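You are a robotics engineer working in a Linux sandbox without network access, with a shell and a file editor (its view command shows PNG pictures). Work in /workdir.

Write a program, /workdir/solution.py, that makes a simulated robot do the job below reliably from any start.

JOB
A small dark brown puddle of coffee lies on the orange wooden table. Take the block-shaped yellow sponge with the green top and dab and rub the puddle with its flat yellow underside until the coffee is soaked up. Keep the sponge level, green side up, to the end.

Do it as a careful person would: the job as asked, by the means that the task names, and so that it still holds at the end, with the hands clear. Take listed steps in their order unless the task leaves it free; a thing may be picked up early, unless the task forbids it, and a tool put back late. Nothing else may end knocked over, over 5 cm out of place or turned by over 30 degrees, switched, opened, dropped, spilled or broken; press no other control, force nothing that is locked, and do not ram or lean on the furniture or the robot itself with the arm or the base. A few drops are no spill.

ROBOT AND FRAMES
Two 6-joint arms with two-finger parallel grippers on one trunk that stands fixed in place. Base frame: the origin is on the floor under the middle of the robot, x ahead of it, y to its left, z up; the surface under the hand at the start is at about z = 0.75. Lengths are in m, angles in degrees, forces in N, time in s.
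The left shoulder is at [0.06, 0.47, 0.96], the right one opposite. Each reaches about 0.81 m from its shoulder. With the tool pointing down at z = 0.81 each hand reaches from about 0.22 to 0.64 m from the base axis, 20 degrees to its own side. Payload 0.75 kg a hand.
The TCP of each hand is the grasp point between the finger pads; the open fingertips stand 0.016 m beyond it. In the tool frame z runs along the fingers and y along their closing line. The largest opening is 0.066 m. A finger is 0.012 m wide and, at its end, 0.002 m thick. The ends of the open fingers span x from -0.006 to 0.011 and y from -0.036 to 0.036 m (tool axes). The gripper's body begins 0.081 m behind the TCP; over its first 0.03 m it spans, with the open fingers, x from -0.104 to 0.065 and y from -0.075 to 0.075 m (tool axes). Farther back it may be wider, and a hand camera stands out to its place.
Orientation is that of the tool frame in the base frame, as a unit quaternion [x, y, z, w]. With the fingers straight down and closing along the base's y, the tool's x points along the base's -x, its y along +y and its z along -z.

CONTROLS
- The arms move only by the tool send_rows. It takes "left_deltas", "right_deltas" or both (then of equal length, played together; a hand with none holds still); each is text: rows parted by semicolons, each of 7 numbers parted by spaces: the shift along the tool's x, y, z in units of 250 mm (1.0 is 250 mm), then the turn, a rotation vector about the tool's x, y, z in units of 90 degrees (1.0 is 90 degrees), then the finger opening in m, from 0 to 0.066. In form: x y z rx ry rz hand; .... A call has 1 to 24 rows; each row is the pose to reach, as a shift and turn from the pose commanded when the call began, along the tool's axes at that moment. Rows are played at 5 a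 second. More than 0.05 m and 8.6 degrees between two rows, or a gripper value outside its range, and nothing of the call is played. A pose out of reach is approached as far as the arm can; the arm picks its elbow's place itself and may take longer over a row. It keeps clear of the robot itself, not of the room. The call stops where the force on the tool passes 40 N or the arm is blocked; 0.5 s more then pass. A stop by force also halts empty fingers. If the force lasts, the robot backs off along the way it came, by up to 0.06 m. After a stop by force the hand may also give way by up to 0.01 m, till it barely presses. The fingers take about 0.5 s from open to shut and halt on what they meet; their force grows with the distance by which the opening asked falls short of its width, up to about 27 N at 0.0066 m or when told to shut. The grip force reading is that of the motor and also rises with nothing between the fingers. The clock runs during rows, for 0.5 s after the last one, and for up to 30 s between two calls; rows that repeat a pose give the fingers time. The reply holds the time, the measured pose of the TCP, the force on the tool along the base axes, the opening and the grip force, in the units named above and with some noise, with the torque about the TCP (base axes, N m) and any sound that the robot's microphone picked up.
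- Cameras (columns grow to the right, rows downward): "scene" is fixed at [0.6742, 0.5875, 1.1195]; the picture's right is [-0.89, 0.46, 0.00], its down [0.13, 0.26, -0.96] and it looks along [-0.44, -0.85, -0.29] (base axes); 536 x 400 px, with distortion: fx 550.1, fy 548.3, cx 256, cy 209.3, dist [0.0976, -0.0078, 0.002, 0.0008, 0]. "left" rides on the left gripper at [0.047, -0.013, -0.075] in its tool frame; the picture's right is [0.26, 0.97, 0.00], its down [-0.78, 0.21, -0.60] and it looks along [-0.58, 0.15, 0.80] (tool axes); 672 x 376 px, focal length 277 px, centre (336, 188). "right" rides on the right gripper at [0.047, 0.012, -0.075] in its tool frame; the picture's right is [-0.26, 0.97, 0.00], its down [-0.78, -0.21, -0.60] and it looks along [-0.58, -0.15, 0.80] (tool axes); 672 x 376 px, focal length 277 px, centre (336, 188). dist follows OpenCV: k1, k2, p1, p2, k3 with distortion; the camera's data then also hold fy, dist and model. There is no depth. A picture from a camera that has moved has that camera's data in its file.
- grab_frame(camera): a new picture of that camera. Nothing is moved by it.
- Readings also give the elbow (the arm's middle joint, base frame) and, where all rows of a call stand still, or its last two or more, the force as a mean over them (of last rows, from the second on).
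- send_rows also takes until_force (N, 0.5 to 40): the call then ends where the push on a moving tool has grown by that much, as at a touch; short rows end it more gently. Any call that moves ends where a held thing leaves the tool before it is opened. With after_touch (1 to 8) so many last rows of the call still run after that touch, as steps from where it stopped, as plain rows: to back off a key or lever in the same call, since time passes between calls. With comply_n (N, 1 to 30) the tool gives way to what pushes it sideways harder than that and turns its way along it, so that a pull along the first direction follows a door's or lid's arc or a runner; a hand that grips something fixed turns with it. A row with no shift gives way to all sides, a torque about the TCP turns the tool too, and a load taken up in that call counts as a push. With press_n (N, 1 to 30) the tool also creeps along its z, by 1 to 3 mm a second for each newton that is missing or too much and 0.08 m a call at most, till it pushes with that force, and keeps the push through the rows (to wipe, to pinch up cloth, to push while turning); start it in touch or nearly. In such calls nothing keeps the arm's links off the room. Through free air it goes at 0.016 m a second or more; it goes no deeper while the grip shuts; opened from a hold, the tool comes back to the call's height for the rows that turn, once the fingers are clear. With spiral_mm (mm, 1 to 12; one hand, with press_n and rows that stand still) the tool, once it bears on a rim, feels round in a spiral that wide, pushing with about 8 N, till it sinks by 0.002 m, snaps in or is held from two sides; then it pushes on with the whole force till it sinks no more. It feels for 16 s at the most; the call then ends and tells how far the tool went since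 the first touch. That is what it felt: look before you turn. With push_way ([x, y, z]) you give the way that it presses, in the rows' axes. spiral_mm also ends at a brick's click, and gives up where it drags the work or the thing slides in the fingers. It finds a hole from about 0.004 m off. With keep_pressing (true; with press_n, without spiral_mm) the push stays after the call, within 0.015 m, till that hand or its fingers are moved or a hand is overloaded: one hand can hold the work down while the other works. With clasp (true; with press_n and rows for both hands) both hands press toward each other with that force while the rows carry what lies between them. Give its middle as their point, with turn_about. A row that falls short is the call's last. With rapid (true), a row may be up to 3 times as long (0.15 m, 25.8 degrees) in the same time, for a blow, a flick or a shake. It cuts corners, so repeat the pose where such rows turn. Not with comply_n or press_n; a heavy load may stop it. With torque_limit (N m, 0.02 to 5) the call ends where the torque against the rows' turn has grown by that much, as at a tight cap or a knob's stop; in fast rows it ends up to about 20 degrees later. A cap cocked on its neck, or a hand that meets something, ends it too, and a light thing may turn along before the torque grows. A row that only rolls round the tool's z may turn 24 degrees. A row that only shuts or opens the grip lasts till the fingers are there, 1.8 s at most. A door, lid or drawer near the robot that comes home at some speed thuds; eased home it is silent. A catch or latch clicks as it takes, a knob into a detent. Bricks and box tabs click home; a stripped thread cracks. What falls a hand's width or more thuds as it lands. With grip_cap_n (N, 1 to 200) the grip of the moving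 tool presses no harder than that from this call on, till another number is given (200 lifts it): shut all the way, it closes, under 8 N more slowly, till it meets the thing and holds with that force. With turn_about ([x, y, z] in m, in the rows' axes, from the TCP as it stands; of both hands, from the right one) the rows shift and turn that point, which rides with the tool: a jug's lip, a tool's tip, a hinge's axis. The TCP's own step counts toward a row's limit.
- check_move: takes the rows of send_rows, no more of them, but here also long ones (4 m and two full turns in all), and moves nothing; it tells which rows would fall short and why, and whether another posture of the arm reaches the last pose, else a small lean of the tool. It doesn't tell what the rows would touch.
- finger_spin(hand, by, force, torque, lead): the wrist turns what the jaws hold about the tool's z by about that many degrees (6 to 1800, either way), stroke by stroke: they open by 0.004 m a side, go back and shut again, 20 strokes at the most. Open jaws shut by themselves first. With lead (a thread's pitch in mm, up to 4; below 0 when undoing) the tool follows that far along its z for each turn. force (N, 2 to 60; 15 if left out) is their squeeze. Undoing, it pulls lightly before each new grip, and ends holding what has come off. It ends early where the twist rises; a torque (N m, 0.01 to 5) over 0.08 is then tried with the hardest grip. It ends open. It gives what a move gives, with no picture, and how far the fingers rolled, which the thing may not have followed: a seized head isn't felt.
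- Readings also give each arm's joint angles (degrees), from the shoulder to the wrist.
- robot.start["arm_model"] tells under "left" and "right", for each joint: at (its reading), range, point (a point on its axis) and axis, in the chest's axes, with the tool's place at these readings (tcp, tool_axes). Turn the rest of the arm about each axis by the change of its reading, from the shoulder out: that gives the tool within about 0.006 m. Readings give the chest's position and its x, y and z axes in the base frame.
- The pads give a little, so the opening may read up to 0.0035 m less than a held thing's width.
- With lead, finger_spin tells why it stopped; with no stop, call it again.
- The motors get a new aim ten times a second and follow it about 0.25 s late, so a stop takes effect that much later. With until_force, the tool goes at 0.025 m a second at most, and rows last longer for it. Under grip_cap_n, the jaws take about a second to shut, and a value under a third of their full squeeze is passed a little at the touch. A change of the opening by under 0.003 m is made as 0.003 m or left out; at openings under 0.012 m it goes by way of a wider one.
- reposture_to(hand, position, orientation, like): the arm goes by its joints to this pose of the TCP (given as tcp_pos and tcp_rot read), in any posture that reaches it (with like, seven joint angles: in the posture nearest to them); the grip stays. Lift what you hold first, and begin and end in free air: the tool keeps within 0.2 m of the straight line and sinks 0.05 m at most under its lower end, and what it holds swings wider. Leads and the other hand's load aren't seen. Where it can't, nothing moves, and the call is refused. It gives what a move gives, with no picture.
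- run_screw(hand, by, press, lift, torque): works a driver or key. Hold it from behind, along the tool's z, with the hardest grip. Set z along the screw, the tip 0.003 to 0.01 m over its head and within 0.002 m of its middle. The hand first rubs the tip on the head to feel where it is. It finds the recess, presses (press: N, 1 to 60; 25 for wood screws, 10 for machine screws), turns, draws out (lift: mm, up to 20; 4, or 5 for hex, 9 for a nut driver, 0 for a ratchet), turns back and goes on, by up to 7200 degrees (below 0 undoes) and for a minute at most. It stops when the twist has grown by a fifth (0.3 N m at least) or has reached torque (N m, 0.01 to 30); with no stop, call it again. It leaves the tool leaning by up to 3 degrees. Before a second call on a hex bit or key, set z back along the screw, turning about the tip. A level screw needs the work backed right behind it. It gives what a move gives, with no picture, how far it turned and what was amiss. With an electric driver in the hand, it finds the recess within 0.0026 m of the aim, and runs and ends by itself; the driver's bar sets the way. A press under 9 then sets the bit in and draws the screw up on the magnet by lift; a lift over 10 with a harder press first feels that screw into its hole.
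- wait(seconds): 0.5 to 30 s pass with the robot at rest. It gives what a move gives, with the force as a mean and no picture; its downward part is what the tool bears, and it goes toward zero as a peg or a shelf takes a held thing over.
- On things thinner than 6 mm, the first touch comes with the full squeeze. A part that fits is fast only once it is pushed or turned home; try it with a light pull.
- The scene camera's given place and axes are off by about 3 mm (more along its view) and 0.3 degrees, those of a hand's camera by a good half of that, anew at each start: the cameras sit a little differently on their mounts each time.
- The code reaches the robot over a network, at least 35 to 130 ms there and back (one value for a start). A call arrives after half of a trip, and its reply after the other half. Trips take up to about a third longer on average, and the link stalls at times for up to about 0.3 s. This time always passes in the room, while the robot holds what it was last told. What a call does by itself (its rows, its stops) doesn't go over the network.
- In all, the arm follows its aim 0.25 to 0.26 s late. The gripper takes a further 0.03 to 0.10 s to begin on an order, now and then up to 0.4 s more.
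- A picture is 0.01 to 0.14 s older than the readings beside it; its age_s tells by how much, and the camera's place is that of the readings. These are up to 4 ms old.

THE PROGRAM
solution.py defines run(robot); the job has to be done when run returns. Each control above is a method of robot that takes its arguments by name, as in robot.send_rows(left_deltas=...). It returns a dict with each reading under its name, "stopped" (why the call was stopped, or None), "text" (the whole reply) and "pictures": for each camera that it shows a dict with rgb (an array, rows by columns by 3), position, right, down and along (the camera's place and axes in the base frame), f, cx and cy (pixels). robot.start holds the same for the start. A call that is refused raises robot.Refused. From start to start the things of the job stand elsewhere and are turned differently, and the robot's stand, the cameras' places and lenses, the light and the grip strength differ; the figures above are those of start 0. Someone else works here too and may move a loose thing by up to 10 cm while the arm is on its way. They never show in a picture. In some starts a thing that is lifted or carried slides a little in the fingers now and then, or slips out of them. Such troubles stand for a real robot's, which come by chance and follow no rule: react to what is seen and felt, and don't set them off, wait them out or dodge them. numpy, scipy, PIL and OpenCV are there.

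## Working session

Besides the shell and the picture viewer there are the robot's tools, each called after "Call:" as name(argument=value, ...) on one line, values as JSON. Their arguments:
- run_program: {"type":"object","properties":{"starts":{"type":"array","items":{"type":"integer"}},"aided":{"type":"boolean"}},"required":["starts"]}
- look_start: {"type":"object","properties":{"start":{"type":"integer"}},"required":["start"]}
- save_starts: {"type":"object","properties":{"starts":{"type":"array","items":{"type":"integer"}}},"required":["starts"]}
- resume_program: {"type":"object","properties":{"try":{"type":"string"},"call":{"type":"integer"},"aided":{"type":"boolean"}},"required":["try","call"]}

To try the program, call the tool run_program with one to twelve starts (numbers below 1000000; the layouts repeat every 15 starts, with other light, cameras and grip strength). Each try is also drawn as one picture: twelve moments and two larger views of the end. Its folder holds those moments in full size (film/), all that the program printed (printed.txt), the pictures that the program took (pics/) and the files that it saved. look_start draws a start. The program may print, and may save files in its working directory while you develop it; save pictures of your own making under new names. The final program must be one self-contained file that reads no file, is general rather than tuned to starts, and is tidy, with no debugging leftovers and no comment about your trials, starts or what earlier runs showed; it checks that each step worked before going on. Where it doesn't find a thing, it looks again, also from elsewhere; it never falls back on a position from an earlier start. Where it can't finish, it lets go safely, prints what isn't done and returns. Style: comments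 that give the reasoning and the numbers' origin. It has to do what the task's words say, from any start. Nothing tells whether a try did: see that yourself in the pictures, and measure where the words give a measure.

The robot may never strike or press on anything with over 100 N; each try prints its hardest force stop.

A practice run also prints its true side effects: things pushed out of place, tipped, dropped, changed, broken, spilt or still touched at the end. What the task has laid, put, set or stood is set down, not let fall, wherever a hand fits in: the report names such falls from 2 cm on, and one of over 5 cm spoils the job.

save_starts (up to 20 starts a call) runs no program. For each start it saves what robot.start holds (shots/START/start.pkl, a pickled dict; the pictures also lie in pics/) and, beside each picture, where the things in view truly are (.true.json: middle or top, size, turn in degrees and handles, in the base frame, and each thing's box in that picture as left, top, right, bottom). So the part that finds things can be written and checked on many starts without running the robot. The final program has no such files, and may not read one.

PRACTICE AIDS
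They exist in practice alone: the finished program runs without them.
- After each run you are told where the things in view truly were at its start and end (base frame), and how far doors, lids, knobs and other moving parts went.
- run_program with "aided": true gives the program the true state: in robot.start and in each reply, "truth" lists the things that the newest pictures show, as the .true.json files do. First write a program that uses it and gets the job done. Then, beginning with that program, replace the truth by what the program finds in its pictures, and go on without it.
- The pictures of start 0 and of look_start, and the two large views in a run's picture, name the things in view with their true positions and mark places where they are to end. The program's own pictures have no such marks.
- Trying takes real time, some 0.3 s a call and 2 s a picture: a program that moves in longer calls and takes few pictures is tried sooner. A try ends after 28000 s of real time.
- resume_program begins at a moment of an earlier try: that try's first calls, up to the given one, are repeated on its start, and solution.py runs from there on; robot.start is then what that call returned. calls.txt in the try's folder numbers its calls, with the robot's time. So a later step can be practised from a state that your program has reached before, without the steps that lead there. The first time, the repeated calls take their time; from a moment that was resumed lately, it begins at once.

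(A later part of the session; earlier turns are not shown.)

```bash
cd /workdir; wc -l solution.py; cat solution.py | sed -n 1,420p
```

```text
987 solution.py
"""Soak up a puddle of coffee with a sponge, keeping the sponge level.

1. Find the puddle. The arm with the nearer shoulder will wipe.
2. Find the sponge. If the wiping arm can't reach it with ease, the other arm
   first sets it on a clear spot between the two.
3. Take the sponge by its long sides, dab and rub, and set it down on a dry spot.
4. Look at the place. If coffee is left, or any step went amiss, let go, look
   afresh and go on from 2.

Lengths are in m, angles in degrees. The hands truly lie some degrees off their
readings, but this changes little over short moves. So close work goes by the
sponge's pose as that hand's own camera sees it, in which the error cancels.
"""
from collections import namedtuple

import cv2
import numpy as np
from scipy import ndimage
from scipy.optimize import least_squares
from scipy.spatial.transform import Rotation

TABLE_Z = 0.75

# The sponge, as measured in pictures. Its pose is that of the middle of its top,
# with x along its length.
LENGTH, WIDTH, HEIGHT = 0.0944, 0.064, 0.032

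OPEN = 0.066      # the largest opening: only 2 mm more than the sponge's width
SQUEEZED = 0.046  # the foam then pushes back with 5 to 6 N
GRIP_FELT = 1.5   # N; empty fingers read under 0.5
DEPTH = 0.022     # fingertips below the sponge's top, which keeps them 10 mm off the table
GROOVE = 0.0072   # depth of the groove under the green layer, in which a fingertip can catch
SHALLOW = 0.012   # past that groove
ROLL = 15         # sets one open fingertip 17 mm lower than the other, which so clears the top by 5 mm
CENTRED = 0.002   # farther off the sponge's middle, an open finger bears on its top
SLIDE = 0.066     # takes a finger from the sponge's middle past its end
CARRY = 0.030     # clears low things, yet a sponge that slips out lands flat
HOP = 0.010       # lift between two dabs; a sponge that slips out here has the tips under its groove
PRESS = 0.005     # the arm yields by about 1.4 N/mm, so this presses with a few newtons

ARM_LENGTH, WRIST_TO_TIPS = 0.606, 0.216  # from the robot's model; the first is shoulder to wrist
# Toward full stretch the joints' friction reads as ever more force, and comes near the 40 N stop.
EASY_REACH, FAIR_REACH, FULL_REACH = 0.515, 0.545, 0.585
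# Leaning the fingers forward along the sponge adds reach. Beyond 35 the gripper's
# body comes down on low things; beyond 25 the wrist straightens out when wiping near by.
FETCH_TILTS, WIPE_TILTS = (0, 10, 20, 28, 35), (0, 10, 20, 25)

ATTEMPTS = 12     # two are needed if nothing goes amiss
ROUNDS = 3        # of wiping


class Setback(Exception):
    """A step did not work; the job can go on after a fresh look."""


class LostTouch(Setback):
    """The robot stopped a move because it lost touch with what it holds."""


class Impasse(Exception):
    """The job cannot go on."""


# ---------------------------------------------------------------- geometry

def turn(axis, degrees):
    return Rotation.from_euler(axis, degrees, degrees=True).as_matrix()


def rotvec(rot):
    return Rotation.from_matrix(rot).as_rotvec()


def wrap(degrees):
    return (degrees + 180) % 360 - 180


def direction(degrees):
    return np.stack([np.cos(np.radians(degrees)), np.sin(np.radians(degrees))], -1)


def pointing(heading, tilt):
    """Tool axes with the fingers down, but leaning forward along heading by tilt."""
    return turn("z", heading) @ turn("y", -tilt) @ np.diag([-1.0, 1.0, -1.0])


class Pose:
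    def __init__(self, pos, rot):
        self.pos, self.rot = np.array(pos, float), rot

    def __matmul__(self, other):
        return Pose(self.place(other.pos), self.rot @ other.rot)

    def __sub__(self, other):
        """Shift and rotation vector (radians) from other to self, in base axes."""
        return np.r_[self.pos - other.pos, rotvec(self.rot @ other.rot.T)]

    def __add__(self, change):
        return Pose(self.pos + change[:3], Rotation.from_rotvec(change[3:]).as_matrix() @ self.rot)

    def inverse(self):
        return Pose(-self.rot.T @ self.pos, self.rot.T)

    def place(self, points):
        return np.asarray(points) @ self.rot.T + self.pos

    def shifted(self, x=0, y=0, z=0):
        return Pose(self.place([x, y, z]), self.rot)

    @property
    def heading(self):
        """Taken from the y axis, which stays level for the sponge and the tool alike."""
        return np.degrees(np.arctan2(-self.rot[0, 1], self.rot[1, 1]))


def lying(xy, heading):
    """A sponge that lies flat on the table."""
    return Pose([*xy[:2], TABLE_Z + HEIGHT], turn("z", heading))


def levelled(sponge, flat):
    """The sponge's place and heading, with the level of one that is known to lie flat."""
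    return Pose(sponge.pos, flat.rot @ turn("z", sponge.heading - flat.heading))


def lie_alike(one, other, distance, degrees):
    return (np.linalg.norm(one.pos[:2] - other.pos[:2]) < distance
            and abs(wrap(2 * (one.heading - other.heading))) / 2 < degrees)


def fingertip(side, tilt):
    """The end of an open finger (tool axes; side 0 is midway between the two). Its edge is
    10 mm wide round x = 0.004, so with a tilt it reaches as deep as its rear corner."""
    return np.array([0.004, side * OPEN / 2, 0.016 + 0.005 * np.tan(np.radians(tilt))])


def tool_at(sponge, tilt, z, lead=1, y=OPEN / 2, roll=0):
    """The tool's pose that has the fingertip on side lead (+1 or -1) at y from the
    sponge's middle and z above its top, with the other tip raised by roll."""
    rot = sponge.rot @ turn("x", -lead * roll) @ pointing(0, tilt)
    return Pose(sponge.place([0, lead * y, z]) - rot @ fingertip(lead, tilt), rot)


# ---------------------------------------------------------------- pictures

class View:
    """A picture with its camera."""

    def __init__(self, picture, on_hand):
        self.on_hand = on_hand
        self.rgb = np.asarray(picture["rgb"], np.float32)
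        self.pos = np.array(picture["position"], float)
        self.axes = np.array([picture[key] for key in ("right", "down", "along")], float)
        self.focal = np.array([picture["f"], picture.get("fy", picture["f"])])
        self.centre = np.array([picture["cx"], picture["cy"]])
        self.dist = np.array(picture.get("dist", np.zeros(5)), float)

    def project(self, points):
        c = (points - self.pos) @ self.axes.T
        depth = np.maximum(c[..., 2], 1e-3)
        x, y = c[..., 0] / depth, c[..., 1] / depth
        k1, k2, p1, p2, k3 = self.dist
        r2 = np.minimum(x * x + y * y, 4.0)  # the polynomial folds back far outside the picture
        gain = 1 + r2 * (k1 + r2 * (k2 + r2 * k3))
        u = x * gain + 2 * p1 * x * y + p2 * (r2 + 2 * x * x)
        v = y * gain + 2 * p2 * x * y + p1 * (r2 + 2 * y * y)
        return np.stack([u, v], -1) * self.focal + self.centre

    def on_plane(self, pixels, z):
        ideal = ((pixels - self.centre) / self.focal).reshape(-1, 1, 2)
        xy = cv2.undistortPoints(ideal, np.eye(3), self.dist)[:, 0]
        rays = np.c_[xy, np.ones(len(xy))] @ self.axes
        return self.pos + rays * ((z - self.pos[2]) / np.minimum(rays[:, 2], -1e-3))[:, None]


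def sample(image, pixels):
    return ndimage.map_coordinates(image, [pixels[..., 1], pixels[..., 0]], order=1, mode="nearest")


def find_edges(image, points, normals, span):
    """The dark-to-bright steps within span px of points, to a fraction of a pixel,
    and whether each is a clear step."""
    t = np.linspace(-span, span, 29)
    profile = sample(image, points[:, None] + normals[:, None] * t[:, None])
    dark, bright = profile[:, :3].mean(1), profile[:, -3:].mean(1)
    share = np.clip((profile - dark[:, None]) / np.maximum(bright - dark, 1)[:, None], 0, 1)
    shift = (0.5 - share.mean(1)) * (t[1] - t[0]) * len(t)
    return points + normals * shift[:, None], bright - dark > 0.2 * (bright + dark + 10)


# The outline of an open finger's end as its camera sees it (tool axes).
FINGER_END = np.array([[0.0128, 0.0353, 0.001], [0.009, 0.033, 0.016],
                       [-0.0013, 0.033, 0.016], [-0.0035, 0.033, 0.001]])


def mount_error(view, tool):
    """How far a hand camera sits from its given place (tool axes), judged by where it
    shows the open fingers, and the share of their outline that could be made out."""
    starts, ends = (tool.place(np.r_[part, part * [1, -1, 1]]) for part in (FINGER_END[:-1], FINGER_END[1:]))
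    along = np.linspace(0.2, 0.8, 8)[:, None, None]
    points = (starts + (ends - starts) * along).reshape(-1, 3)
    sides = (view.project(ends) - view.project(starts)) * np.repeat([-1, 1], 3)[:, None]
    normals = np.tile(sides[:, ::-1] * [1, -1] / np.linalg.norm(sides, axis=1)[:, None], (len(along), 1))
    light = cv2.GaussianBlur(view.rgb.max(2), (0, 0), 0.6)

    # Search 6 mm each way (three times the stated error) for the best contrast, then refine.
    steps = np.linspace(-0.006, 0.006, 17)
    errors = np.stack(np.meshgrid(steps, steps, steps), -1).reshape(-1, 3)
    pixels = view.project(points - (errors @ tool.rot.T)[:, None])
    inner, outer = sample(light, pixels - 2 * normals), sample(light, pixels + 2 * normals)
    error = errors[np.argmax(((outer - inner) / (outer + inner + 10)).mean(1))]
    for _ in range(2):
        edges, clear = find_edges(light, view.project(points - tool.rot @ error), normals, 3.5)

        def residual(e):
            off = ((view.project(points - tool.rot @ e) - edges) * normals).sum(1)
            return np.r_[off[clear], e / 0.004]

        error = least_squares(residual, error, loss="soft_l1", f_scale=0.5, x_scale=0.001).x
    return error, clear.mean()


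# ---------------------------------------------------------------- finding the sponge

def green_layer(corner=0.0075, bevel=0.002):
    """Points round the sponge's green layer; their hull in a picture is its outline."""
    points = []
    for inset, z in ((bevel, 0), (0.3 * bevel, -0.3 * bevel), (0, -bevel), (0, -GROOVE)):
        for quarter, signs in enumerate(((1, 1), (-1, 1), (-1, -1), (1, -1))):
            middle = (np.array([LENGTH, WIDTH]) / 2 - corner) * signs
            rim = middle + (corner - inset) * direction(90 * quarter + np.linspace(0, 90, 6))
            points += [[*xy, z] for xy in rim]
    return np.array(points)


GREEN_LAYER = green_layer()


def green_mask(view):
    r, g, b = cv2.split(cv2.GaussianBlur(view.rgb, (0, 0), 1.0))
    # A colour cast moves red and blue opposite ways, so green is held against their mean:
    # it is 1.15 times that even where the lamp's sheen greys the top. Overexposed wood
    # would pass too, were it not for its full red.
    return ndimage.binary_opening((g > r) & (g > 1.06 * (r + b) / 2 + 4) & (r < 220), np.ones((3, 3)))


def green_patches(view):
    """For each green patch its outline, and the points of it that are true edges:
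    those against the table or the yellow foam, not a finger or the picture's border."""
    mask = green_mask(view).astype(np.uint8)
    slope_y, slope_x = np.gradient(cv2.GaussianBlur(mask.astype(np.float32), (0, 0), 2.0))
    for contour in cv2.findContours(mask, cv2.RETR_EXTERNAL, cv2.CHAIN_APPROX_NONE)[0]:
        if cv2.contourArea(contour) < 250:  # a third of the sponge at 1 m
            continue
        outline = contour[:, 0].astype(float)
        points = outline[((outline > 4) & (outline < np.array(mask.shape[::-1]) - 5)).all(1)][::2]
        normals = -np.c_[sample(slope_x, points), sample(slope_y, points)]
        normals /= np.linalg.norm(normals, axis=1)[:, None] + 1e-9
        edges, clear = find_edges(view.rgb[..., 0], points + normals, normals, 4.0)
        if clear.sum() >= 15:
            yield outline, edges[clear]


def outside_by(view, sponge, pixels):
    """How far pixels lie outside the green layer's outline, and that outline's length."""
    drawn = view.project(sponge.place(GREEN_LAYER))
    hull = drawn[cv2.convexHull(drawn.astype(np.float32), returnPoints=False)[:, 0]]
    sides = np.roll(hull, -1, 0) - hull
    lengths = np.linalg.norm(sides, axis=1) + 1e-9
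    normals = sides[:, ::-1] * [1, -1] / lengths[:, None]
    return (pixels @ normals.T - (hull * normals).sum(1)).max(1), lengths.sum()


def fit_sponge(view, edges, guess):
    """The pose near guess that fits the edges best, and the share of the outline that
    they bear out. Edges that don't fit count against it."""
    # What a guess may be off by: it settles only what the edges leave open. In height and
    # level that is the error of the camera's given place, which is small for the fixed one.
    height, level = (0.02, 5) if view.on_hand else (0.003, 0.5)
    spread = np.r_[0.02, 0.02, height, np.radians([level, level, 10])]
    # Edges are good to 0.5 px, but neighbours share their errors: count 40 at most.
    weight = np.sqrt(min(1, 40 / len(edges))) / 0.5

    def residual(x, soft):
        off = outside_by(view, guess + x * spread, edges)[0]
        return np.r_[weight * off / (1 + (off / soft) ** 2) ** 0.25, x]

    x = np.zeros(6)
    for soft in (2.0, 0.7):
        x = least_squares(residual, x, args=(soft,), max_nfev=30).x
    sponge = guess + x * spread
    off, perimeter = outside_by(view, sponge, edges)
    depth = (view.on_plane(edges, sponge.pos[2]) - view.pos) @ view.axes[2]
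    fitting = np.abs(off) < np.maximum(1, 0.0007 * view.focal[0] / depth)  # the shape is known to 0.7 mm
    return sponge, 2.2 * (fitting.sum() - 2 * (~fitting).sum()) / perimeter  # edges lie 2.2 px apart


def locate_sponge(view, expected=None, least=0.4, rise=0.035, slant=12):
    """The sponge lying green side up, with at least that share of its outline seen; else None.
    The limits of rise and slant allow for the arm's readings (6 degrees off, at 0.3 m)."""
    best = None
    for outline, edges in green_patches(view):
        flat = view.on_plane(outline, TABLE_Z + HEIGHT)[:, :2]
        middle, _, angle = cv2.minAreaRect(flat.astype(np.float32))
        # A patch that is partly hidden doesn't tell which way is lengthwise.
        guesses = [lying(middle, angle), lying(middle, angle + 90)]
        for guess in ([expected] if expected else []) + guesses:
            sponge, share = fit_sponge(view, edges, guess)
            level = abs(sponge.pos[2] - TABLE_Z - HEIGHT) < rise and sponge.rot[2, 2] > np.cos(np.radians(slant))
            if level and share > least:
                best, least = sponge, share
                if guess is expected:
                    break
    if best and expected and abs(wrap(best.heading - expected.heading)) > 90:
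        best = Pose(best.pos, best.rot @ turn("z", 180))
    return best


# ---------------------------------------------------------------- mapping the table

# A map of the table's top, over all that the arms can work on.
CELL = 0.002
MAP_X, MAP_Y = np.arange(0.15, 0.75, CELL), np.arange(-0.55, 0.55, CELL)
CELLS = np.stack(np.meshgrid(MAP_X, MAP_Y, indexing="ij"), -1)

Surface = namedtuple("Surface", "wet bare")


def cell_of(xy):
    index = np.rint((np.asarray(xy) - CELLS[0, 0]) / CELL).astype(int)
    return tuple(np.clip(index, 0, np.array(CELLS.shape[:2]) - 1).T)


def distance_from(mask):
    return ndimage.distance_transform_edt(~mask) * CELL if mask.any() else np.ones(mask.shape)


def read_surface(view):
    """Where a picture shows coffee, and where bare wood. Colours count relative to the
    wood's, since exposure and colour cast differ from camera to camera."""
    pixels = view.project(np.dstack([CELLS, np.full(CELLS.shape[:2], TABLE_Z)])).astype(np.float32)
    r, g, b = cv2.split(cv2.GaussianBlur(cv2.remap(view.rgb, pixels, None, cv2.INTER_LINEAR), (0, 0), 0.6) + 1)
    orange = (r > 90) & (g > 0.55 * r) & (g < 0.97 * r) & (b < 0.7 * g)
    if not orange.any():
        return Surface(orange, orange)
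    # The wood's green is at most 0.74 of its red; more means that the red is overexposed.
    wood_green = np.median(g[orange])
    red, green = r / max(np.median(r[orange]), wood_green / 0.74), g / wood_green
    # Coffee keeps about 0.55 of the wood's red and 0.33 of its green. Shadows and dried
    # stains dim both alike, and the fingers are darker still.
    coffee = (red > 0.33) & (green < 0.8 * red) & (green < 0.62) & (b < 1.1 * g)
    # The lamp's white reflection is coffee too, where it lies within 25 mm of it all round.
    between = distance_from(distance_from(coffee) > 0.025) > 0.025
    wet = coffee | (between & (red > 0.55) & (b > 0.62 * r))
    return Surface(wet, ~wet & (red > 0.4) & (green > 0.8 * red) & (g < 1.02 * r) & (b < 0.75 * g))


def puddle_in(surface):
    """The broadest wet patch, if over 25 mm wide (red handles and wires are narrower),
    with any splashes within 15 mm of it; else None."""
    inside = distance_from(~ndimage.binary_closing(surface.wet, iterations=2))
    if inside.max() < 0.0125:
        return None
    groups = ndimage.label(distance_from(surface.wet) < 0.0075)[0]
    return surface.wet & (groups == groups.flat[inside.argmax()])


def laid_on(puddle, surface):
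    """A puddle from one picture, shifted by up to 4 cm to agree with what another shows of it."""
    most = round(0.04 / CELL)
    agrees = np.pad(surface.wet.astype(float) - surface.bare, most)
    rows, columns = np.nonzero(puddle)
    shifts = [(i, j) for i in range(-most, most + 1) for j in range(-most, most + 1)]
    best = max(shifts, key=lambda s: agrees[rows + most + s[0], columns + most + s[1]].sum() - np.hypot(*s))
    return np.roll(puddle, best, (0, 1))


# ---------------------------------------------------------------- one arm

class Chain:
    """An arm's kinematics, from the robot's own model of it."""

    JOINTS = [0, 1, 3, 4, 5, 6]  # of the seven readings, the third is no joint

    def __init__(self, start, side):
        model, chest = start["arm_model"][side], np.array(start["chest position"])
        self.at = np.radians(model["at"])[self.JOINTS]
        self.points = np.array(model["point"])[self.JOINTS] + chest
        self.axes = np.array(model["axis"])[self.JOINTS]
        self.tool = Pose(model["tcp"] + chest, Rotation.from_matrix(np.transpose(model["tool_axes"])).as_matrix())

    def forward(self, angles):
        """The tool's pose and the Jacobian."""
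        link, axes, points = Pose(np.zeros(3), np.eye(3)), [], []
        for axis, point, angle in zip(self.axes, self.points, angles - self.at):
            axes.append(link.rot @ axis)
            points.append(link.place(point))
            rot = Rotation.from_rotvec(axis * angle).as_matrix()
            link = link @ Pose(point - rot @ point, rot)
        tool = link @ self.tool
        return tool, np.c_[np.cross(axes, tool.pos - points), axes].T

    def after(self, angles, change):
        """The joint angles after the tool's pose has changed by so much."""
        goal = self.forward(angles)[0] + change
        for _ in range(40):
            tool, jacobian = self.forward(angles)
            step = np.linalg.solve(jacobian.T @ jacobian + 1e-6 * np.eye(6), jacobian.T @ (goal - tool))
            angles = angles + step / max(1, np.abs(step).max() / 0.3)
            if np.abs(step).max() < 1e-5:
                break
        return angles


class Arm:
    """Moves one arm to poses in the frame of its readings, and takes its pictures."""

    # Friction leaves each joint short of its aim by this much, whichever way it
    # moves (the measured lag, from the shoulder to the wrist).
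    STICK = np.radians([0.13, 1.25, 0.5, 0.15, 0.25, 0.2])
```

View /workdir/dev/t.png

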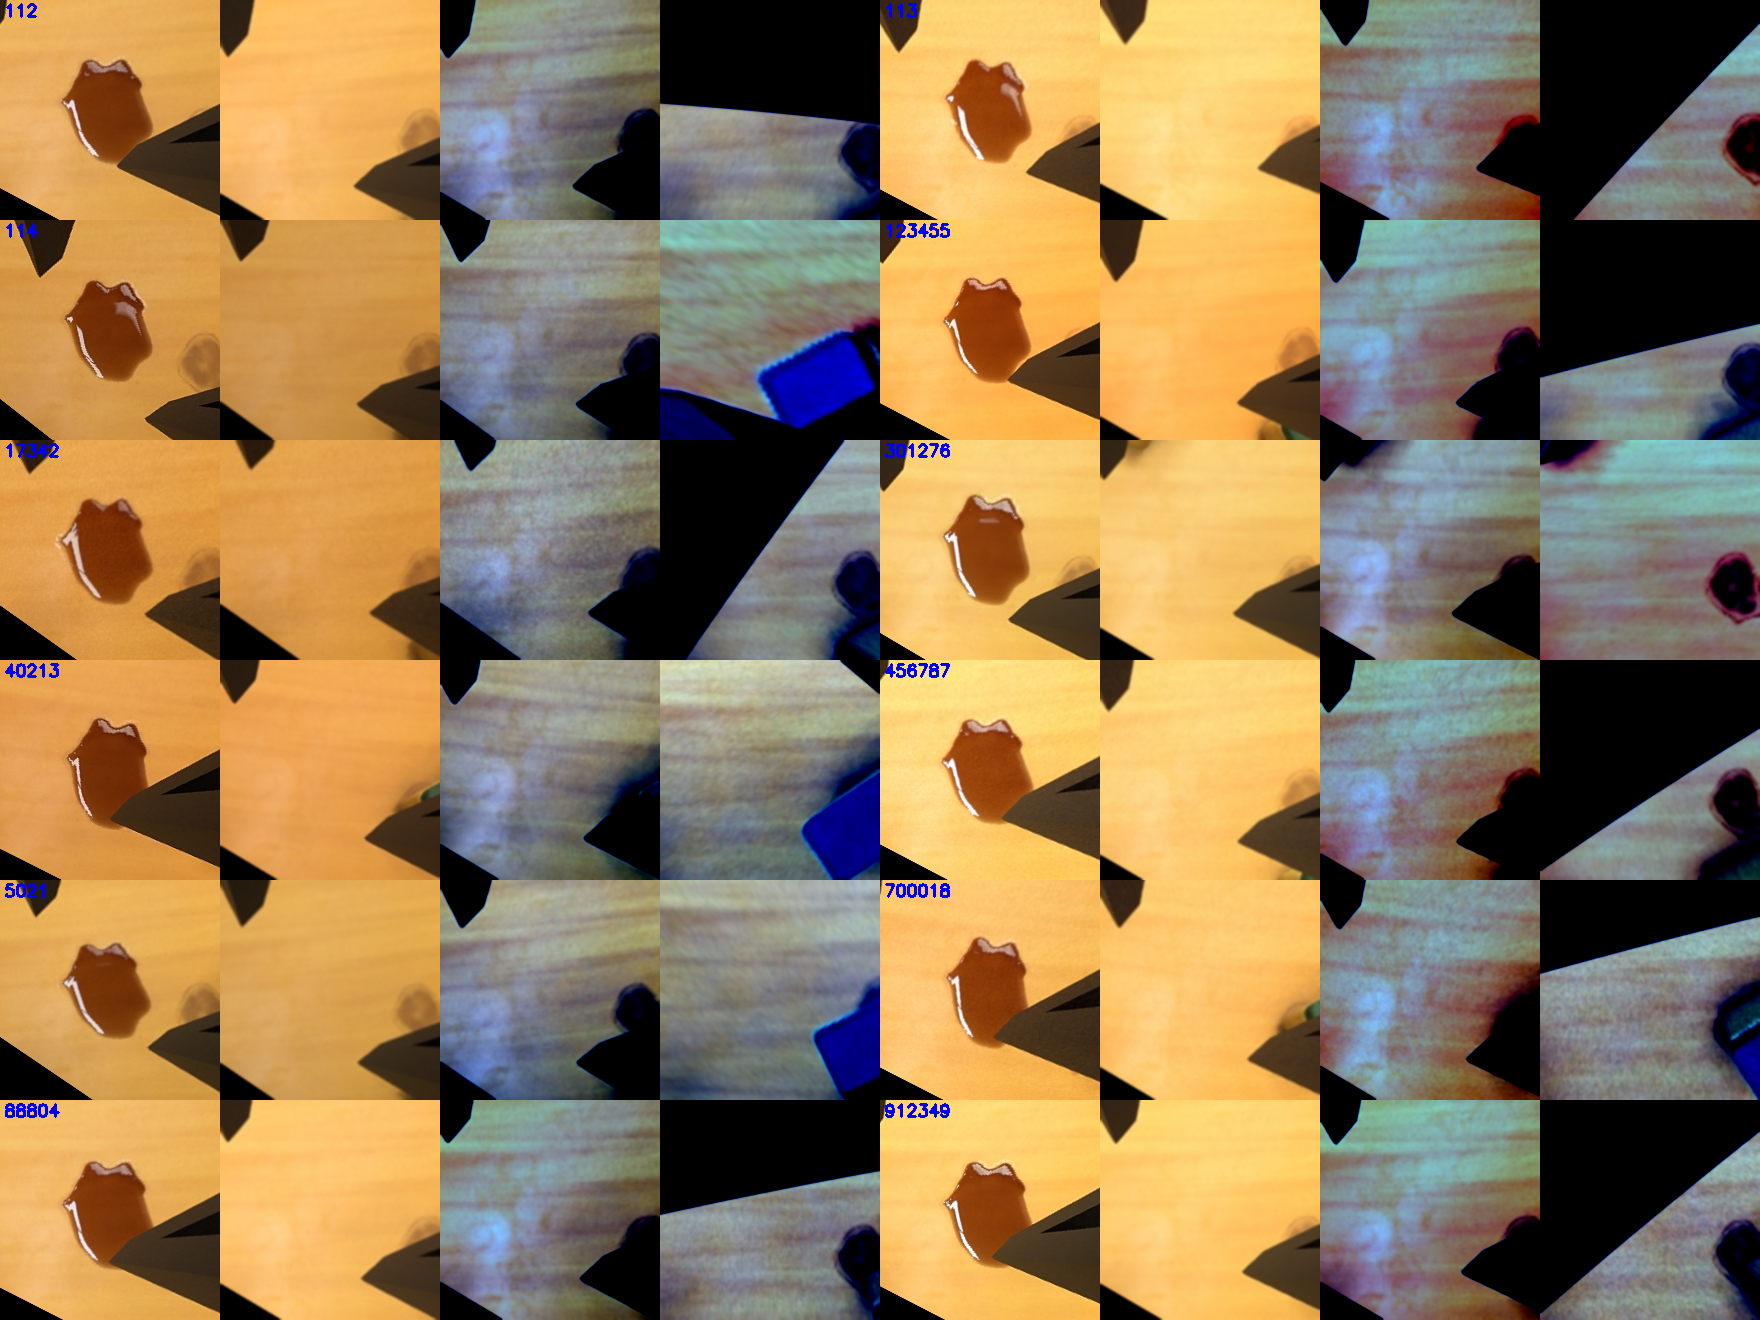

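```bash
cd /workdir; cat solution.py | sed -n 420,720p
```

```text
    STICK = np.radians([0.13, 1.25, 0.5, 0.15, 0.25, 0.2])

    def __init__(self, robot, side):
        self.robot, self.side, self.reply = robot, side, robot.start
        self.chain = Chain(robot.start, side)
        self.shoulder = self.chain.points[1]
        self.aim, self.opening = self.pose, OPEN  # as last commanded
        self.sag = np.zeros(6)                    # what the aim needs on top, learnt on the way
        self.mount, self.mount_share = np.zeros(3), 0
        self.parked = False

    @property
    def pose(self):
        return Pose(self.reply[f"{self.side}_tcp_pos"],
                    Rotation.from_quat(self.reply[f"{self.side}_tcp_rot"]).as_matrix())

    @property
    def width(self):
        return self.reply[f"{self.side}_width"]

    @property
    def feels_grip(self):
        return self.width < SQUEEZED + 0.005 and self.reply[f"{self.side}_grasp_force"] > GRIP_FELT

    def bearing(self, xy):
        return np.degrees(np.arctan2(xy[..., 1] - self.shoulder[1], xy[..., 0] - self.shoulder[0]))

    def reach(self, xy, heading, tilt):
        """Shoulder to wrist with the fingers on a sponge at xy."""
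        lean, rise = WRIST_TO_TIPS * direction(90 - tilt)
        level = np.linalg.norm(xy[..., :2] - lean * direction(heading) - self.shoulder[:2], axis=-1)
        return np.hypot(level, TABLE_Z + HEIGHT + rise - self.shoulder[2])

    def play(self, poses):
        """Sends poses as rows. Returns why the robot stopped, or None."""
        self.parked = False
        for first in range(0, len(poses), 24):
            part = poses[first:first + 24]
            steps = [self.aim.inverse() @ pose for pose in part]
            rows = [(*step.pos / 0.25, *rotvec(step.rot) / (np.pi / 2), self.opening) for step in steps]
            text = "; ".join(" ".join(f"{value:.5f}" for value in row) for row in rows)
            self.reply = self.robot.send_rows(**{f"{self.side}_deltas": text})
            if self.reply["stopped"]:
                self.aim = self.pose
                return self.reply["stopped"]
            self.aim = part[-1]
        return None

    def way_to(self, goal, step):
        """Rows from the aim to goal. The wrist rolls the way that keeps it within its range."""
        swing = (wrap(goal.heading - self.bearing(goal.pos)) - wrap(self.aim.heading - self.bearing(self.aim.pos))
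                 + self.bearing(goal.pos) - self.bearing(self.aim.pos))
        rest = Pose(goal.pos, turn("z", -swing) @ goal.rot) - self.aim
        degrees = abs(swing) + np.degrees(np.linalg.norm(rest[3:]))
        # A turn about the fingertips moves the wrist, so that counts as a step too. A row may turn 8.6.
        length = max(np.linalg.norm(rest[:3]), WRIST_TO_TIPS * np.radians(degrees))
        count = int(max(length / step, degrees / 7.5)) + 1
        poses = [self.aim + rest * k / count for k in range(1, count + 1)]
        return [Pose(pose.pos, turn("z", swing * k / count) @ pose.rot) for k, pose in enumerate(poses, 1)]

    def go(self, *goals, step=0.03, learn=True):
        """Moves through goals, step per row, and returns what is left to the last one.
        learn is for free air only: against a touch it would press ever harder."""
        angles = np.radians(self.reply[f"{self.side}_joint angles"])[Chain.JOINTS]
        aim, pose, rows = self.aim, self.pose, []
        for goal in goals:
            # Aim beyond the goal by what friction will hold back of each joint that moves.
            reached = self.chain.after(angles, goal - pose)
            lead = self.chain.forward(reached)[1] @ (self.STICK * np.clip((reached - angles) / np.radians(0.15), -1, 1))
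            rows += self.way_to(goal + (self.sag + lead), step)
            self.aim, pose, angles = rows[-1], goal, reached
        self.aim = aim
        stopped = self.play(rows + rows[-1:])
        if stopped:
            raise (LostTouch if "left the tool" in stopped else Setback)(stopped)
        miss = goals[-1] - self.pose
        if np.linalg.norm(miss[:3]) > 0.03:
            raise Setback(f"the {self.side} arm fell short of its goal")
        if learn:
            self.sag += 0.8 * miss
        return miss

    def set_opening(self, opening):
        # Foam that gives way between the fingers can stop a call as if it had left them.
        self.opening = opening
        for _ in range(3):
            if not self.play([self.aim] * 5):
                return

    def open_wide(self):
        """Opened in one go, the fingers may end 0.7 mm short and still pinch the sponge. A last
        short step (the gripper makes none under 3 mm) brings them to their stop."""
        for _ in range(3):
            self.set_opening(OPEN - 0.005)
            self.set_opening(OPEN)
            if self.width > OPEN - 0.00015:
                return

    def view(self, calibrate=False):
        view = View(self.robot.grab_frame(camera=self.side)["pictures"][self.side], on_hand=True)
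        if calibrate:
            error, share = mount_error(view, self.pose)
            if share >= self.mount_share:
                self.mount, self.mount_share = error, share
        view.pos += self.pose.rot @ self.mount
        return view

    def view_from_above(self, xy):
        """A picture that shows xy midway between the fingertips, where 0.1 m round it are in
        plain view: the camera looks past the TCP 25 degrees ahead of the tool's axis."""
        heading, tilt = self.bearing(xy), 10
        back, up = 0.2 * direction(90 - 25 - tilt)
        self.go(Pose([*(xy - back * direction(heading)), TABLE_Z + up], pointing(heading, tilt)), learn=False)
        return self.view()

    def park(self):
        """High up on its own side, out of the other arm's way, looking at the table's middle."""
        if not self.parked:
            inward = -np.sign(self.shoulder[1])
            xy = self.shoulder[:2] + 0.3 * direction(40 * inward)
            self.go(Pose([*xy, TABLE_Z + 0.25], pointing(55 * inward, 10)), step=0.04, learn=False)
            self.parked = True


# ---------------------------------------------------------------- handling the sponge

Grip = namedtuple("Grip", "heading tilt reach")


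class Hand(Arm):
    """Takes, carries and lets go of the sponge."""

    def __init__(self, robot, side):
        super().__init__(robot, side)
        self.sponge = None   # where it last lay flat between this hand's fingers
        self.hold = None     # the tool's pose in the sponge's frame while it is squeezed
        self.outline = None  # and its green top in the hand's picture
        self.tilt, self.tilts_tried = 0, []

    def choose_grip(self, sponge, tilts, later_reach):
        """The way to take the sponge that strains the arm least, here and where it has to go:
        later_reach(tilt). Other things equal, an upright tool, an untwisted wrist and a tilt
        that hasn't just failed. Each is weighed as so much more reach."""
        options = []
        for heading in (sponge.heading, sponge.heading + 180):
            twist = abs(wrap(heading - self.bearing(sponge.pos)))
            for tilt in tilts if twist < 130 else ():
                here, later = self.reach(sponge.pos, heading, tilt), later_reach(tilt)
                # With the tool nearly in line with the forearm, any small turn swings the wrist far.
                forearm_slope = np.degrees(np.arccos(min(here / ARM_LENGTH, 1)))
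                bend = 90 - tilt * np.cos(np.radians(twist)) - forearm_slope
                strain = max(here - EASY_REACH, 0) + max(later - EASY_REACH, 0) + 0.002 * max(25 - bend, 0)
                cost = strain + 0.0003 * tilt + 0.00005 * twist + 0.01 * self.tilts_tried.count(tilt)
                options.append((cost, Grip(heading, tilt, here)))
        return min(options)[1]

    def see_sponge(self, expected, least, calibrate=False):
        sponge = locate_sponge(self.view(calibrate), expected, least)
        if sponge is None:
            raise Setback("the sponge is not lying flat before the fingers")
        return sponge

    def tips_on(self, sponge, side=0):
        """An open fingertip, or the point midway between the two, in the sponge's frame."""
        return (sponge.inverse() @ self.pose).place(fingertip(side, self.tilt))

    def survey(self, sponge, grip):
        """Hovers where the whole sponge is in view, and returns its pose."""
        self.tilt, sponge = grip.tilt, lying(sponge.pos, grip.heading)
        self.tilts_tried.append(self.tilt)
        self.go(tool_at(sponge.shifted(x=-0.02 - 0.001 * self.tilt), self.tilt, 0.045))
        return self.see_sponge(sponge, 0.4, calibrate=True)

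    def touch_side(self, sponge, lead):
        """With the hand rolled, brings the finger on side lead down well clear of the sponge, and then
        against its side. Returns the sponge's pose as that leaves it."""
        clear = WIDTH / 2 + 0.006

        def at(y, z):
            return tool_at(sponge, self.tilt, z, lead, y, ROLL)

        # The readings' error changes with the posture: aim anew till the sponge lies as expected.
        for _ in range(3):
            for z in (0.020, 0.010, 0.004):  # short steps, in which the sag is learnt
                self.go(at(clear, z))
            expected, sponge = sponge, self.see_sponge(sponge, 0.25)
            if lie_alike(sponge, expected, 0.008, 5):
                break
            if not lie_alike(sponge, expected, 0.03, 15):
                raise Setback("the sponge has been moved")
        else:
            raise Setback("the sponge does not lie still")
        self.sponge = sponge
        self.go(at(clear, -0.003))
        for _ in range(3):
            if abs(self.go(at(clear, -SHALLOW))[2]) < 0.002:
                break
        # Push by 3 mm, till the finger is seen to touch the sponge under the groove.
        for _ in range(3):
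            self.go(at(WIDTH / 2 - 0.003, -SHALLOW), step=0.003)
            seen = self.see_sponge(sponge, 0.25)
            _, y, z = self.tips_on(seen, lead)
            sponge = levelled(seen, sponge)
            if lead * y < WIDTH / 2 + 0.001 and abs(z + SHALLOW) < 0.002:
                break
        return sponge

    def straddle(self, sponge):
        """Brings a finger down each side of the sponge. With 1 mm to spare a side, going straight down
        would catch an edge and tip it. So one finger touches its side first; that puts the other just
        past the far edge."""
        # The wrist leans to the first finger's side: toward the shoulder, for reach.
        lead = np.sign(sponge.rot[:, 1] @ (self.shoulder - sponge.pos)) or 1
        sponge = self.touch_side(sponge, lead)
        # Roll upright; slowly, as the joints lag unequally and the tips would sway. Push on, to stay in
        # touch, and sink, since the readings drift by up to 4 mm in the roll.
        for roll, push, sink in ((ROLL * 2 / 3, 0.003, 0), (ROLL / 3, 0.005, 0.002), (0, 0.007, 0.004)):
            self.go(tool_at(sponge, self.tilt, -SHALLOW - sink, lead, WIDTH / 2 - push, roll), step=0.003, learn=False)
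        self.sponge = sponge.shifted(y=-lead * push)

        # A finger caught on the edge would dent the outline or tilt the sponge. One that only rubs
        # does so a little too, so the level stays the one seen before the touch.
        for _ in range(4):
            seen = self.see_sponge(self.sponge, 0.25)
            x, y, z = self.tips_on(seen)
            if abs(y) > CENTRED or abs(x) > 0.02 or seen.rot[:, 2] @ sponge.rot[:, 2] < np.cos(np.radians(6)):
                raise Setback("the sponge is not squarely between the fingers")
            self.sponge = levelled(seen, sponge)
            if abs(z + DEPTH) < 0.0035:
                return
            for depth in ((z - DEPTH) / 2, -DEPTH):
                self.go(tool_at(self.sponge.shifted(x=x, y=y), self.tilt, depth), step=0.004)
        raise Setback("the fingers did not get down beside the sponge")

    def take(self, sponge):
        self.straddle(sponge)
        self.set_opening(SQUEEZED)
        self.outline = green_mask(self.view())
        if not self.feels_grip:
            raise Setback("the fingers closed on nothing")
        self.hold, self.tilts_tried = self.sponge.inverse() @ self.pose, []
        self.carry([self.held.pos], self.held.heading, CARRY, step=0.01)

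    @property
    def held(self):
        return self.pose @ self.hold.inverse()

    def flat_at(self, xy, heading, height):
        """The sponge's pose in this arm's readings when it is level over xy. What the readings
        are off by lies mostly in the shoulder and elbow, so it turns along with the arm."""
        swing = self.bearing(xy) - self.bearing(self.sponge.pos)
        rot = turn("z", swing) @ self.sponge.rot @ turn("z", heading - self.sponge.heading - swing)
        return Pose([*xy[:2], self.sponge.pos[2] + height], rot)

    def check_hold(self, look):
        """Whether the sponge is still felt and, with look, sits in the fingers as it did."""
        if not self.feels_grip:
            self.reply = self.robot.wait(seconds=0.5)  # a stop may have caught the fingers on their way
        if not self.feels_grip:
            raise Setback("the sponge slipped out of the fingers")
        outline = green_mask(self.view()) if look else self.outline
        # The outlines overlap by over 0.9 in a firm hold; 0.75 is a slide of about 10 mm.
        if (outline & self.outline).sum() < 0.75 * (outline | self.outline).sum():
            # It may hang lower by up to DEPTH. Reckoning with half of that, it can be
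            # set down without a fall or a hard push.
            self.outline, self.hold = outline, self.hold + np.r_[0, 0, DEPTH / 2, 0, 0, 0]
            raise Setback("the sponge has slid in the fingers")

    def carry(self, places, heading, height, step=0.02):
        """Moves the held sponge through places, its underside at height over the table.
        Without a heading it points away from the shoulder."""
        for _ in range(10):
            goals = [self.flat_at(xy, self.bearing(xy) if heading is None else heading, height) for xy in places]
            try:
                self.go(*(goal @ self.hold for goal in goals), step=step, learn=height > 0)
            except LostTouch:
                # With foam this also comes while it is still held: look, and if so go on from here.
                self.check_hold(look=True)
                places = places[np.argmin([np.linalg.norm(goal.pos - self.held.pos) for goal in goals]):]
            else:
                self.check_hold(look=height >= HOP)
                return
        raise Setback("the hold on the sponge is unsteady")

    def lower(self, xy, heading, press):
        """Down on the table at xy. The stop on the way learns the sag for a move downward."""
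        self.carry([xy], heading, 0.006, step=0.01)
        self.carry([xy], heading, -press, step=0.004)

    def rub(self, strokes, press):
        """Down on the table, along each stroke (a list of places), and up. With one place, it is a dab."""
        self.carry(strokes[0][:1], None, HOP)
        self.lower(strokes[0][0], None, press)
        for stroke in strokes:
            self.carry(stroke, None, -press, step=0.007)
        self.carry(strokes[-1][-1:], None, HOP, step=0.01)

    def let_go(self):
        """From any state to open fingers, clear of the sponge."""
        if self.hold:
            if self.feels_grip:
```

```bash
cd /workdir; cat solution.py | sed -n 720,990p; ls runs/029_start301276 runs/029_start301276/pics | head -150
```

```text
            if self.feels_grip:
                self.lower(self.held.pos, self.held.heading, 0.001)
            else:  # the fingers may have closed on its top
                self.go(self.flat_at(self.held.pos, self.held.heading, CARRY) @ self.hold, step=0.01)
            self.sponge, self.hold = self.flat_at(self.held.pos, self.held.heading, 0), None
        if self.opening < OPEN:
            self.open_wide()
        if self.sponge:
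            self.withdraw()
            self.sponge = None
        if self.pose.pos[2] < TABLE_Z + 0.1:
            self.go(Pose([*self.pose.pos[:2], TABLE_Z + 0.11], self.pose.rot), step=0.015, learn=False)

    def withdraw(self):
        """Gets the open fingers off the sponge. It is so light that it follows the least friction, and
        a fingertip drawn up past the groove can hook it. So they slide off its end, a little downhill,
        which presses it on the table; and the hand rises only once both tips are seen to be clear."""
        flat, place, may_sink = self.sponge, None, True
        for _ in range(12):
            seen = locate_sponge(self.view(), self.sponge, 0.25, rise=0.08, slant=40)
            tips = np.array([self.tips_on(seen or self.sponge, side) for side in (1, -1)])
            if all(z > 0.002 or abs(x) > SLIDE - 0.009 or abs(y) > WIDTH / 2 + 0.008 for x, y, z in tips):
                return
            self.sponge = levelled(seen or self.sponge, flat)
            place = place or Pose([*self.sponge.pos[:2], min(self.sponge.pos[2], flat.pos[2] + 0.003)], self.sponge.rot)
            moved = self.sponge.pos - place.pos
            (x, y, z), lowest = tips.mean(0), tips[:, 2].min()
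            astride = abs(y) < 0.007 and np.abs(tips[:, 0]).max() < LENGTH / 2 + 0.01
            centred = astride and seen and abs(y) < CENTRED
            square = centred and np.ptp(tips[:, 2]) < 0.003
            if astride and (np.linalg.norm(moved) > 0.03 or moved[2] > 0.012):
                # It has come along: put it back, with the tips 4 mm off the table at least, and let go anew.
                self.set_opening(SQUEEZED)
                self.go(tool_at(place.shifted(x=x), self.tilt, max(z - 0.002, 0.004 - HEIGHT)), step=0.01, learn=False)
                self.sponge, may_sink = place, True
                self.open_wide()
            elif square and z < -2 * GROOVE:
                # It lies between tips that are well under the groove.
                for back, depth in np.linspace((x, z), (-SLIDE, max(z - 0.004, 0.006 - HEIGHT)), 4)[1:]:
                    self.go(tool_at(self.sponge.shifted(x=back), self.tilt, depth), step=0.006)
            elif may_sink and centred and lowest < -GROOVE / 2 and (square or lowest > -SHALLOW):
                # A tip is in the groove or close to it, as after a slip: get well under it first.
                for depth in ((z - DEPTH) / 2, -DEPTH):
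                    self.go(tool_at(self.sponge.shifted(x=x), self.tilt, depth), step=0.004)
                may_sink = False
            else:
                # A finger may be pressing on its edge, which dents or rolls it. Sliding or sinking would tip it.
                self.go(self.pose + np.r_[0, 0, 0.008, 0, 0, 0], step=0.004, learn=False)
                may_sink = False
        raise Setback("the sponge clings to the fingers")


# ---------------------------------------------------------------- the job

class Job:
    def __init__(self, robot):
        self.robot = robot
        self.hands = [Hand(robot, side) for side in ("left", "right")]
        self.wiper = self.helper = None
        self.middle = None    # of the puddle
        self.puddle = None    # the map's cells that have been seen wet
        self.around = None    # bare wood round them
        self.free = None      # cells that the sponge may pass over
        self.home = None      # where the sponge was found
        self.rounds = 0
        self.dry = False

    def scene(self):
        return View(self.robot.grab_frame(camera="scene")["pictures"]["scene"], on_hand=False)

    def look_around(self):
        """Sets of pictures from ever more places: with the hands parked, then over each part of the table."""
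        for hand in self.hands:
            hand.park()
        yield [self.scene()] + [hand.view() for hand in self.hands]
        for hand in self.hands:
            for x, y in ((0.35, 0.06), (0.52, 0.08), (0.55, 0.25), (0.38, 0.25)):
                view = hand.view_from_above(np.array([x, y * np.sign(hand.shoulder[1])]))
                hand.park()
                yield [view]

    def inspect(self):
        """The puddle's place as the wiper's camera and the scene camera show it."""
        return read_surface(self.wiper.view_from_above(self.middle)), read_surface(self.scene())

    def find_puddle(self):
        for views in self.look_around():
            puddles = [p for p in (puddle_in(read_surface(view)) for view in views) if p is not None]
            if not puddles:
                continue
            self.middle = CELLS[max(puddles, key=np.sum)].mean(0)
            self.wiper, self.helper = sorted(self.hands, key=lambda h: np.linalg.norm(h.shoulder[:2] - self.middle))
            # Look from close by, and once more if that wasn't aimed at its middle.
            for _ in range(3):
                close, scene = self.inspect()
                puddle = puddle_in(close)
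                if puddle is None or np.linalg.norm(CELLS[puddle].mean(0) - self.middle) < 0.02:
                    break
                self.middle = CELLS[puddle].mean(0)
            self.wiper.park()
            if puddle is not None:
                # Either camera may misplace it by 2 or 3 cm, and the scene camera may show only a
                # part. So both places count.
                self.puddle = puddle | laid_on(puddle, scene)
                self.puddle |= scene.wet & (distance_from(self.puddle) < 0.015)
                self.around = close.bare
                return
        raise Impasse("no puddle of coffee was found")

    def find_sponge(self):
        """The sponge's pose. Also maps the free table: a cell is free if any camera sees wood there."""
        self.free = self.around | self.puddle
        for views in self.look_around():
            for view in views:
                self.free |= read_surface(view).bare
            for view in views:
                sponge = locate_sponge(view)
                if sponge:
                    # The size in the picture tells the distance less well than the table's height does.
                    sponge = lying(view.on_plane(view.project(sponge.pos), TABLE_Z + HEIGHT)[0], sponge.heading)
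                    # The table under it is free too, and the 35 mm round it that it may hide.
                    under = np.abs(sponge.inverse().place(np.dstack([CELLS, 0 * CELLS[..., 0]]))[..., :2])
                    self.free |= (under < [LENGTH / 2 + 0.035, WIDTH / 2 + 0.035]).all(-1)
                    self.free = ndimage.binary_closing(self.free, iterations=3)
                    return sponge
        raise Impasse("the sponge was not found lying green side up")

    def choose_spot(self, reach, near):
        """A dry, free spot for the sponge: within easy reach (given for all cells), with room round
        it, and as close to near as that allows."""
        room = distance_from(~self.free | self.puddle)
        cost = (3 * np.maximum(reach - EASY_REACH, 0) + 0.2 * np.linalg.norm(CELLS - near[:2], axis=-1)
                - np.minimum(room, 0.1))
        # The sponge's corners lie 0.057 from its middle. The gripper's body spans 0.13 from its
        # axis, and has to stay clear of the trunk.
        cost[(room < 0.07) | (reach > FULL_REACH) | (CELLS[..., 0] < 0.32)] = np.inf
        if np.isinf(cost.min()):
            raise Setback("there is no free spot for the sponge")
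        return CELLS.reshape(-1, 2)[cost.argmin()]

    def lanes(self):
        """Arcs about the wiper's shoulder that cover the puddle, the middle one first. Along such an
        arc only the waist turns, so the sponge keeps its height. Each is a list of places."""
        shoulder, cells = self.wiper.shoulder[:2], CELLS[self.puddle]
        radii, bearings = np.linalg.norm(cells - shoulder, axis=1), self.wiper.bearing(cells)
        # The flat of the underside reaches 0.04 from its middle, of which 0.015 is kept as a
        # margin. Each further round goes wider, in case the pictures misplace the puddle.
        wider = 0.012 * self.rounds
        inner, outer = sorted((radii.min() + 0.025 - wider, radii.max() - 0.025 + wider))
        lanes = np.linspace(inner, outer, int((outer - inner) / 0.04) + 2)
        # The sponge's middle runs from rim to rim, which leaves half its width as a margin.
        beyond = np.degrees(wider / inner)
        arc = direction(np.linspace(bearings.min() - beyond, bearings.max() + beyond, 9))
        room = distance_from(~self.free)
        result = []
        for radius in sorted(lanes, key=lambda r: abs(r - lanes.mean())):
            # Two discs of 0.042, 0.016 before and behind its middle, cover the sponge.
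            fits = np.all([room[cell_of(shoulder + (radius + d) * arc)] > 0.042 for d in (-0.016, 0.016)], 0)
            if fits.any():
                result.append(shoulder + radius * arc[fits])
        if not result:
            raise Setback("there is no room to wipe")
        return result

    def plan(self, sponge, lanes):
        """Which hand takes the sponge and how, and where and with what heading it sets it down."""
        wiper, helper, places = self.wiper, self.helper, np.concatenate(lanes)
        direct = wiper.choose_grip(sponge, WIPE_TILTS,
                                   lambda tilt: wiper.reach(places, wiper.bearing(places), tilt).max())
        if direct.reach > FAIR_REACH:
            # The helper sets it between the arms, lengthwise to the wiper, either end first.
            both = np.maximum(helper.reach(CELLS, 0, 0), wiper.reach(CELLS, wiper.bearing(CELLS), 20))
            spot = self.choose_spot(both, sponge.pos)
            headings = (wiper.bearing(spot), wiper.bearing(spot) + 180)

            def reach_there(heading, tilt):
                return max(helper.reach(xy, heading, tilt) for xy in (spot, spot - SLIDE * direction(heading)))

            grip = helper.choose_grip(sponge, FETCH_TILTS, lambda tilt: min(reach_there(h, tilt) for h in headings))
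            if grip.reach < FULL_REACH:
                return helper, grip, spot, min(headings, key=lambda h: (max(reach_there(h, grip.tilt), EASY_REACH)
                                                                       + 0.0002 * abs(wrap(h - grip.heading))))
        if direct.reach > FULL_REACH:
            raise Impasse("the sponge is out of reach")
        return wiper, direct, self.choose_spot(wiper.reach(CELLS, wiper.bearing(CELLS), direct.tilt), self.home), None

    def wipe(self, lanes):
        """Dabs take up the bulk, so that rubbing doesn't push it about; rubbing takes the film.
        Each further round presses 2 mm deeper, in case the sponge had hardly touched."""
        hand, press = self.wiper, PRESS + 0.002 * self.rounds
        first = lanes[0]
        dabs = [first[len(first) // 2], first[len(first) // 8], first[-1 - len(first) // 8]]
        hand.carry(dabs[:1], None, CARRY)
        for xy in dabs:
            hand.rub([[xy]], press)
        for lane in lanes:
            hand.rub([lane, lane[::-1], lane], press)
        hand.carry(lanes[-1][-1:], None, CARRY)
        self.rounds += 1

    def is_dry(self):
        """Whether the puddle's place is seen, as bare wood. What is still wet joins the puddle."""
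        close, scene = self.inspect()
        wet = (close.wet | scene.wet) & (distance_from(self.puddle) < 0.04)
        seen = (close.bare | scene.bare)[self.puddle].mean()
        self.puddle |= wet
        return wet.sum() * CELL ** 2 < 10e-6 and seen > 0.95  # 10 square mm: less than a drop

    def attempt(self):
        """One hand takes the sponge, wipes if it is the wiper, and sets it down."""
        sponge, lanes = self.find_sponge(), self.lanes()
        if self.home is None:
            self.home = sponge.pos
        # The sponge may be moved while the hand is on its way: plan anew till it lies as expected.
        for _ in range(4):
            hand, grip, spot, heading = self.plan(sponge, lanes)
            (self.helper if hand is self.wiper else self.wiper).park()
            expected, sponge = sponge, hand.survey(sponge, grip)
            if lie_alike(sponge, expected, 0.02, 12):
                break
        else:
            raise Setback("the sponge does not lie where it is expected")
        hand.take(sponge)
        if hand is self.wiper:
            self.wipe(lanes)
        hand.carry([spot], heading, CARRY)
        hand.let_go()
        if hand is self.wiper:
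            self.dry = self.is_dry()

    def let_go(self):
        """Whether both hands have got clear."""
        for _ in range(3):
            try:
                for hand in self.hands:
                    hand.let_go()
                return True
            except (Setback, self.robot.Refused) as why:
                print(f"Letting go again: {why}")
        return False

    def do(self):
        for _ in range(ATTEMPTS):
            try:
                if self.puddle is None:
                    self.find_puddle()
                if not self.dry and self.rounds < ROUNDS:
                    self.attempt()
                if self.dry:
                    self.find_sponge()  # parks the hands, and sees that it lies level
                    return
                if self.rounds == ROUNDS:
                    raise Impasse("some coffee is still on the table")
            except (Setback, self.robot.Refused) as why:
                print(f"Looking again: {why}")
                if not self.let_go():
                    raise Impasse("a hand is not clear of the sponge") from why
        raise Impasse("too many steps went amiss")


def run(robot):
    job = Job(robot)
    try:
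        job.do()
        print("The coffee is soaked up; the sponge lies level and the hands are clear.")
    except Impasse as why:
        job.let_go()
        print(f"Not done: {why}. The coffee is {'' if job.dry else 'not '}soaked up.")
runs/029_start301276:
calls.txt
film
film.png
pics
printed.txt
solution.py

runs/029_start301276/pics:
000_left.json
000_left.png
000_right.json
000_right.png
000_scene.json
000_scene.png
004_scene.json
004_scene.png
005_left.json
005_left.png
006_right.json
006_right.png
008_left.json
008_left.png
009_scene.json
009_scene.png
011_scene.json
011_scene.png
012_left.json
012_left.png
013_right.json
013_right.png
015_right.json
015_right.png
020_right.json
020_right.png
024_right.json
024_right.png
029_right.json
029_right.png
032_right.json
032_right.png
034_right.json
034_right.png
036_right.json
036_right.png
043_right.json
043_right.png
048_right.json
048_right.png
052_scene.json
052_scene.png
053_left.json
053_left.png
054_right.json
054_right.png
056_left.json
056_left.png
061_left.json
061_left.png
066_left.json
066_left.png
068_left.json
068_left.png
073_left.json
073_left.png
076_left.json
076_left.png
079_left.json
079_left.png
081_left.json
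081_left.png
083_left.json
083_left.png
086_left.json
086_left.png
092_left.json
092_left.png
094_left.json
094_left.png
100_left.json
100_left.png
102_left.json
102_left.png
108_left.json
108_left.png
110_left.json
110_left.png
120_left.json
120_left.png
122_left.json
122_left.png
131_left.json
131_left.png
133_left.json
133_left.png
135_left.json
135_left.png
141_left.json
141_left.png
146_left.json
146_left.png
149_left.json
149_left.png
150_scene.json
150_scene.png
152_scene.json
152_scene.png
153_left.json
153_left.png
154_right.json
154_right.png
156_left.json
156_left.png
160_left.json
160_left.png
166_left.json
166_left.png
171_left.json
171_left.png
174_left.json
174_left.png
176_left.json
176_left.png
178_left.json
178_left.png
180_left.json
180_left.png
183_left.json
183_left.png
188_left.json
188_left.png
190_left.json
190_left.png
196_left.json
196_left.png
198_left.json
198_left.png
203_left.json
203_left.png
206_left.json
206_left.png
217_left.json
217_left.png
220_left.json
220_left.png
231_left.json
231_left.png
233_left.json
233_left.png
245_left.json
```

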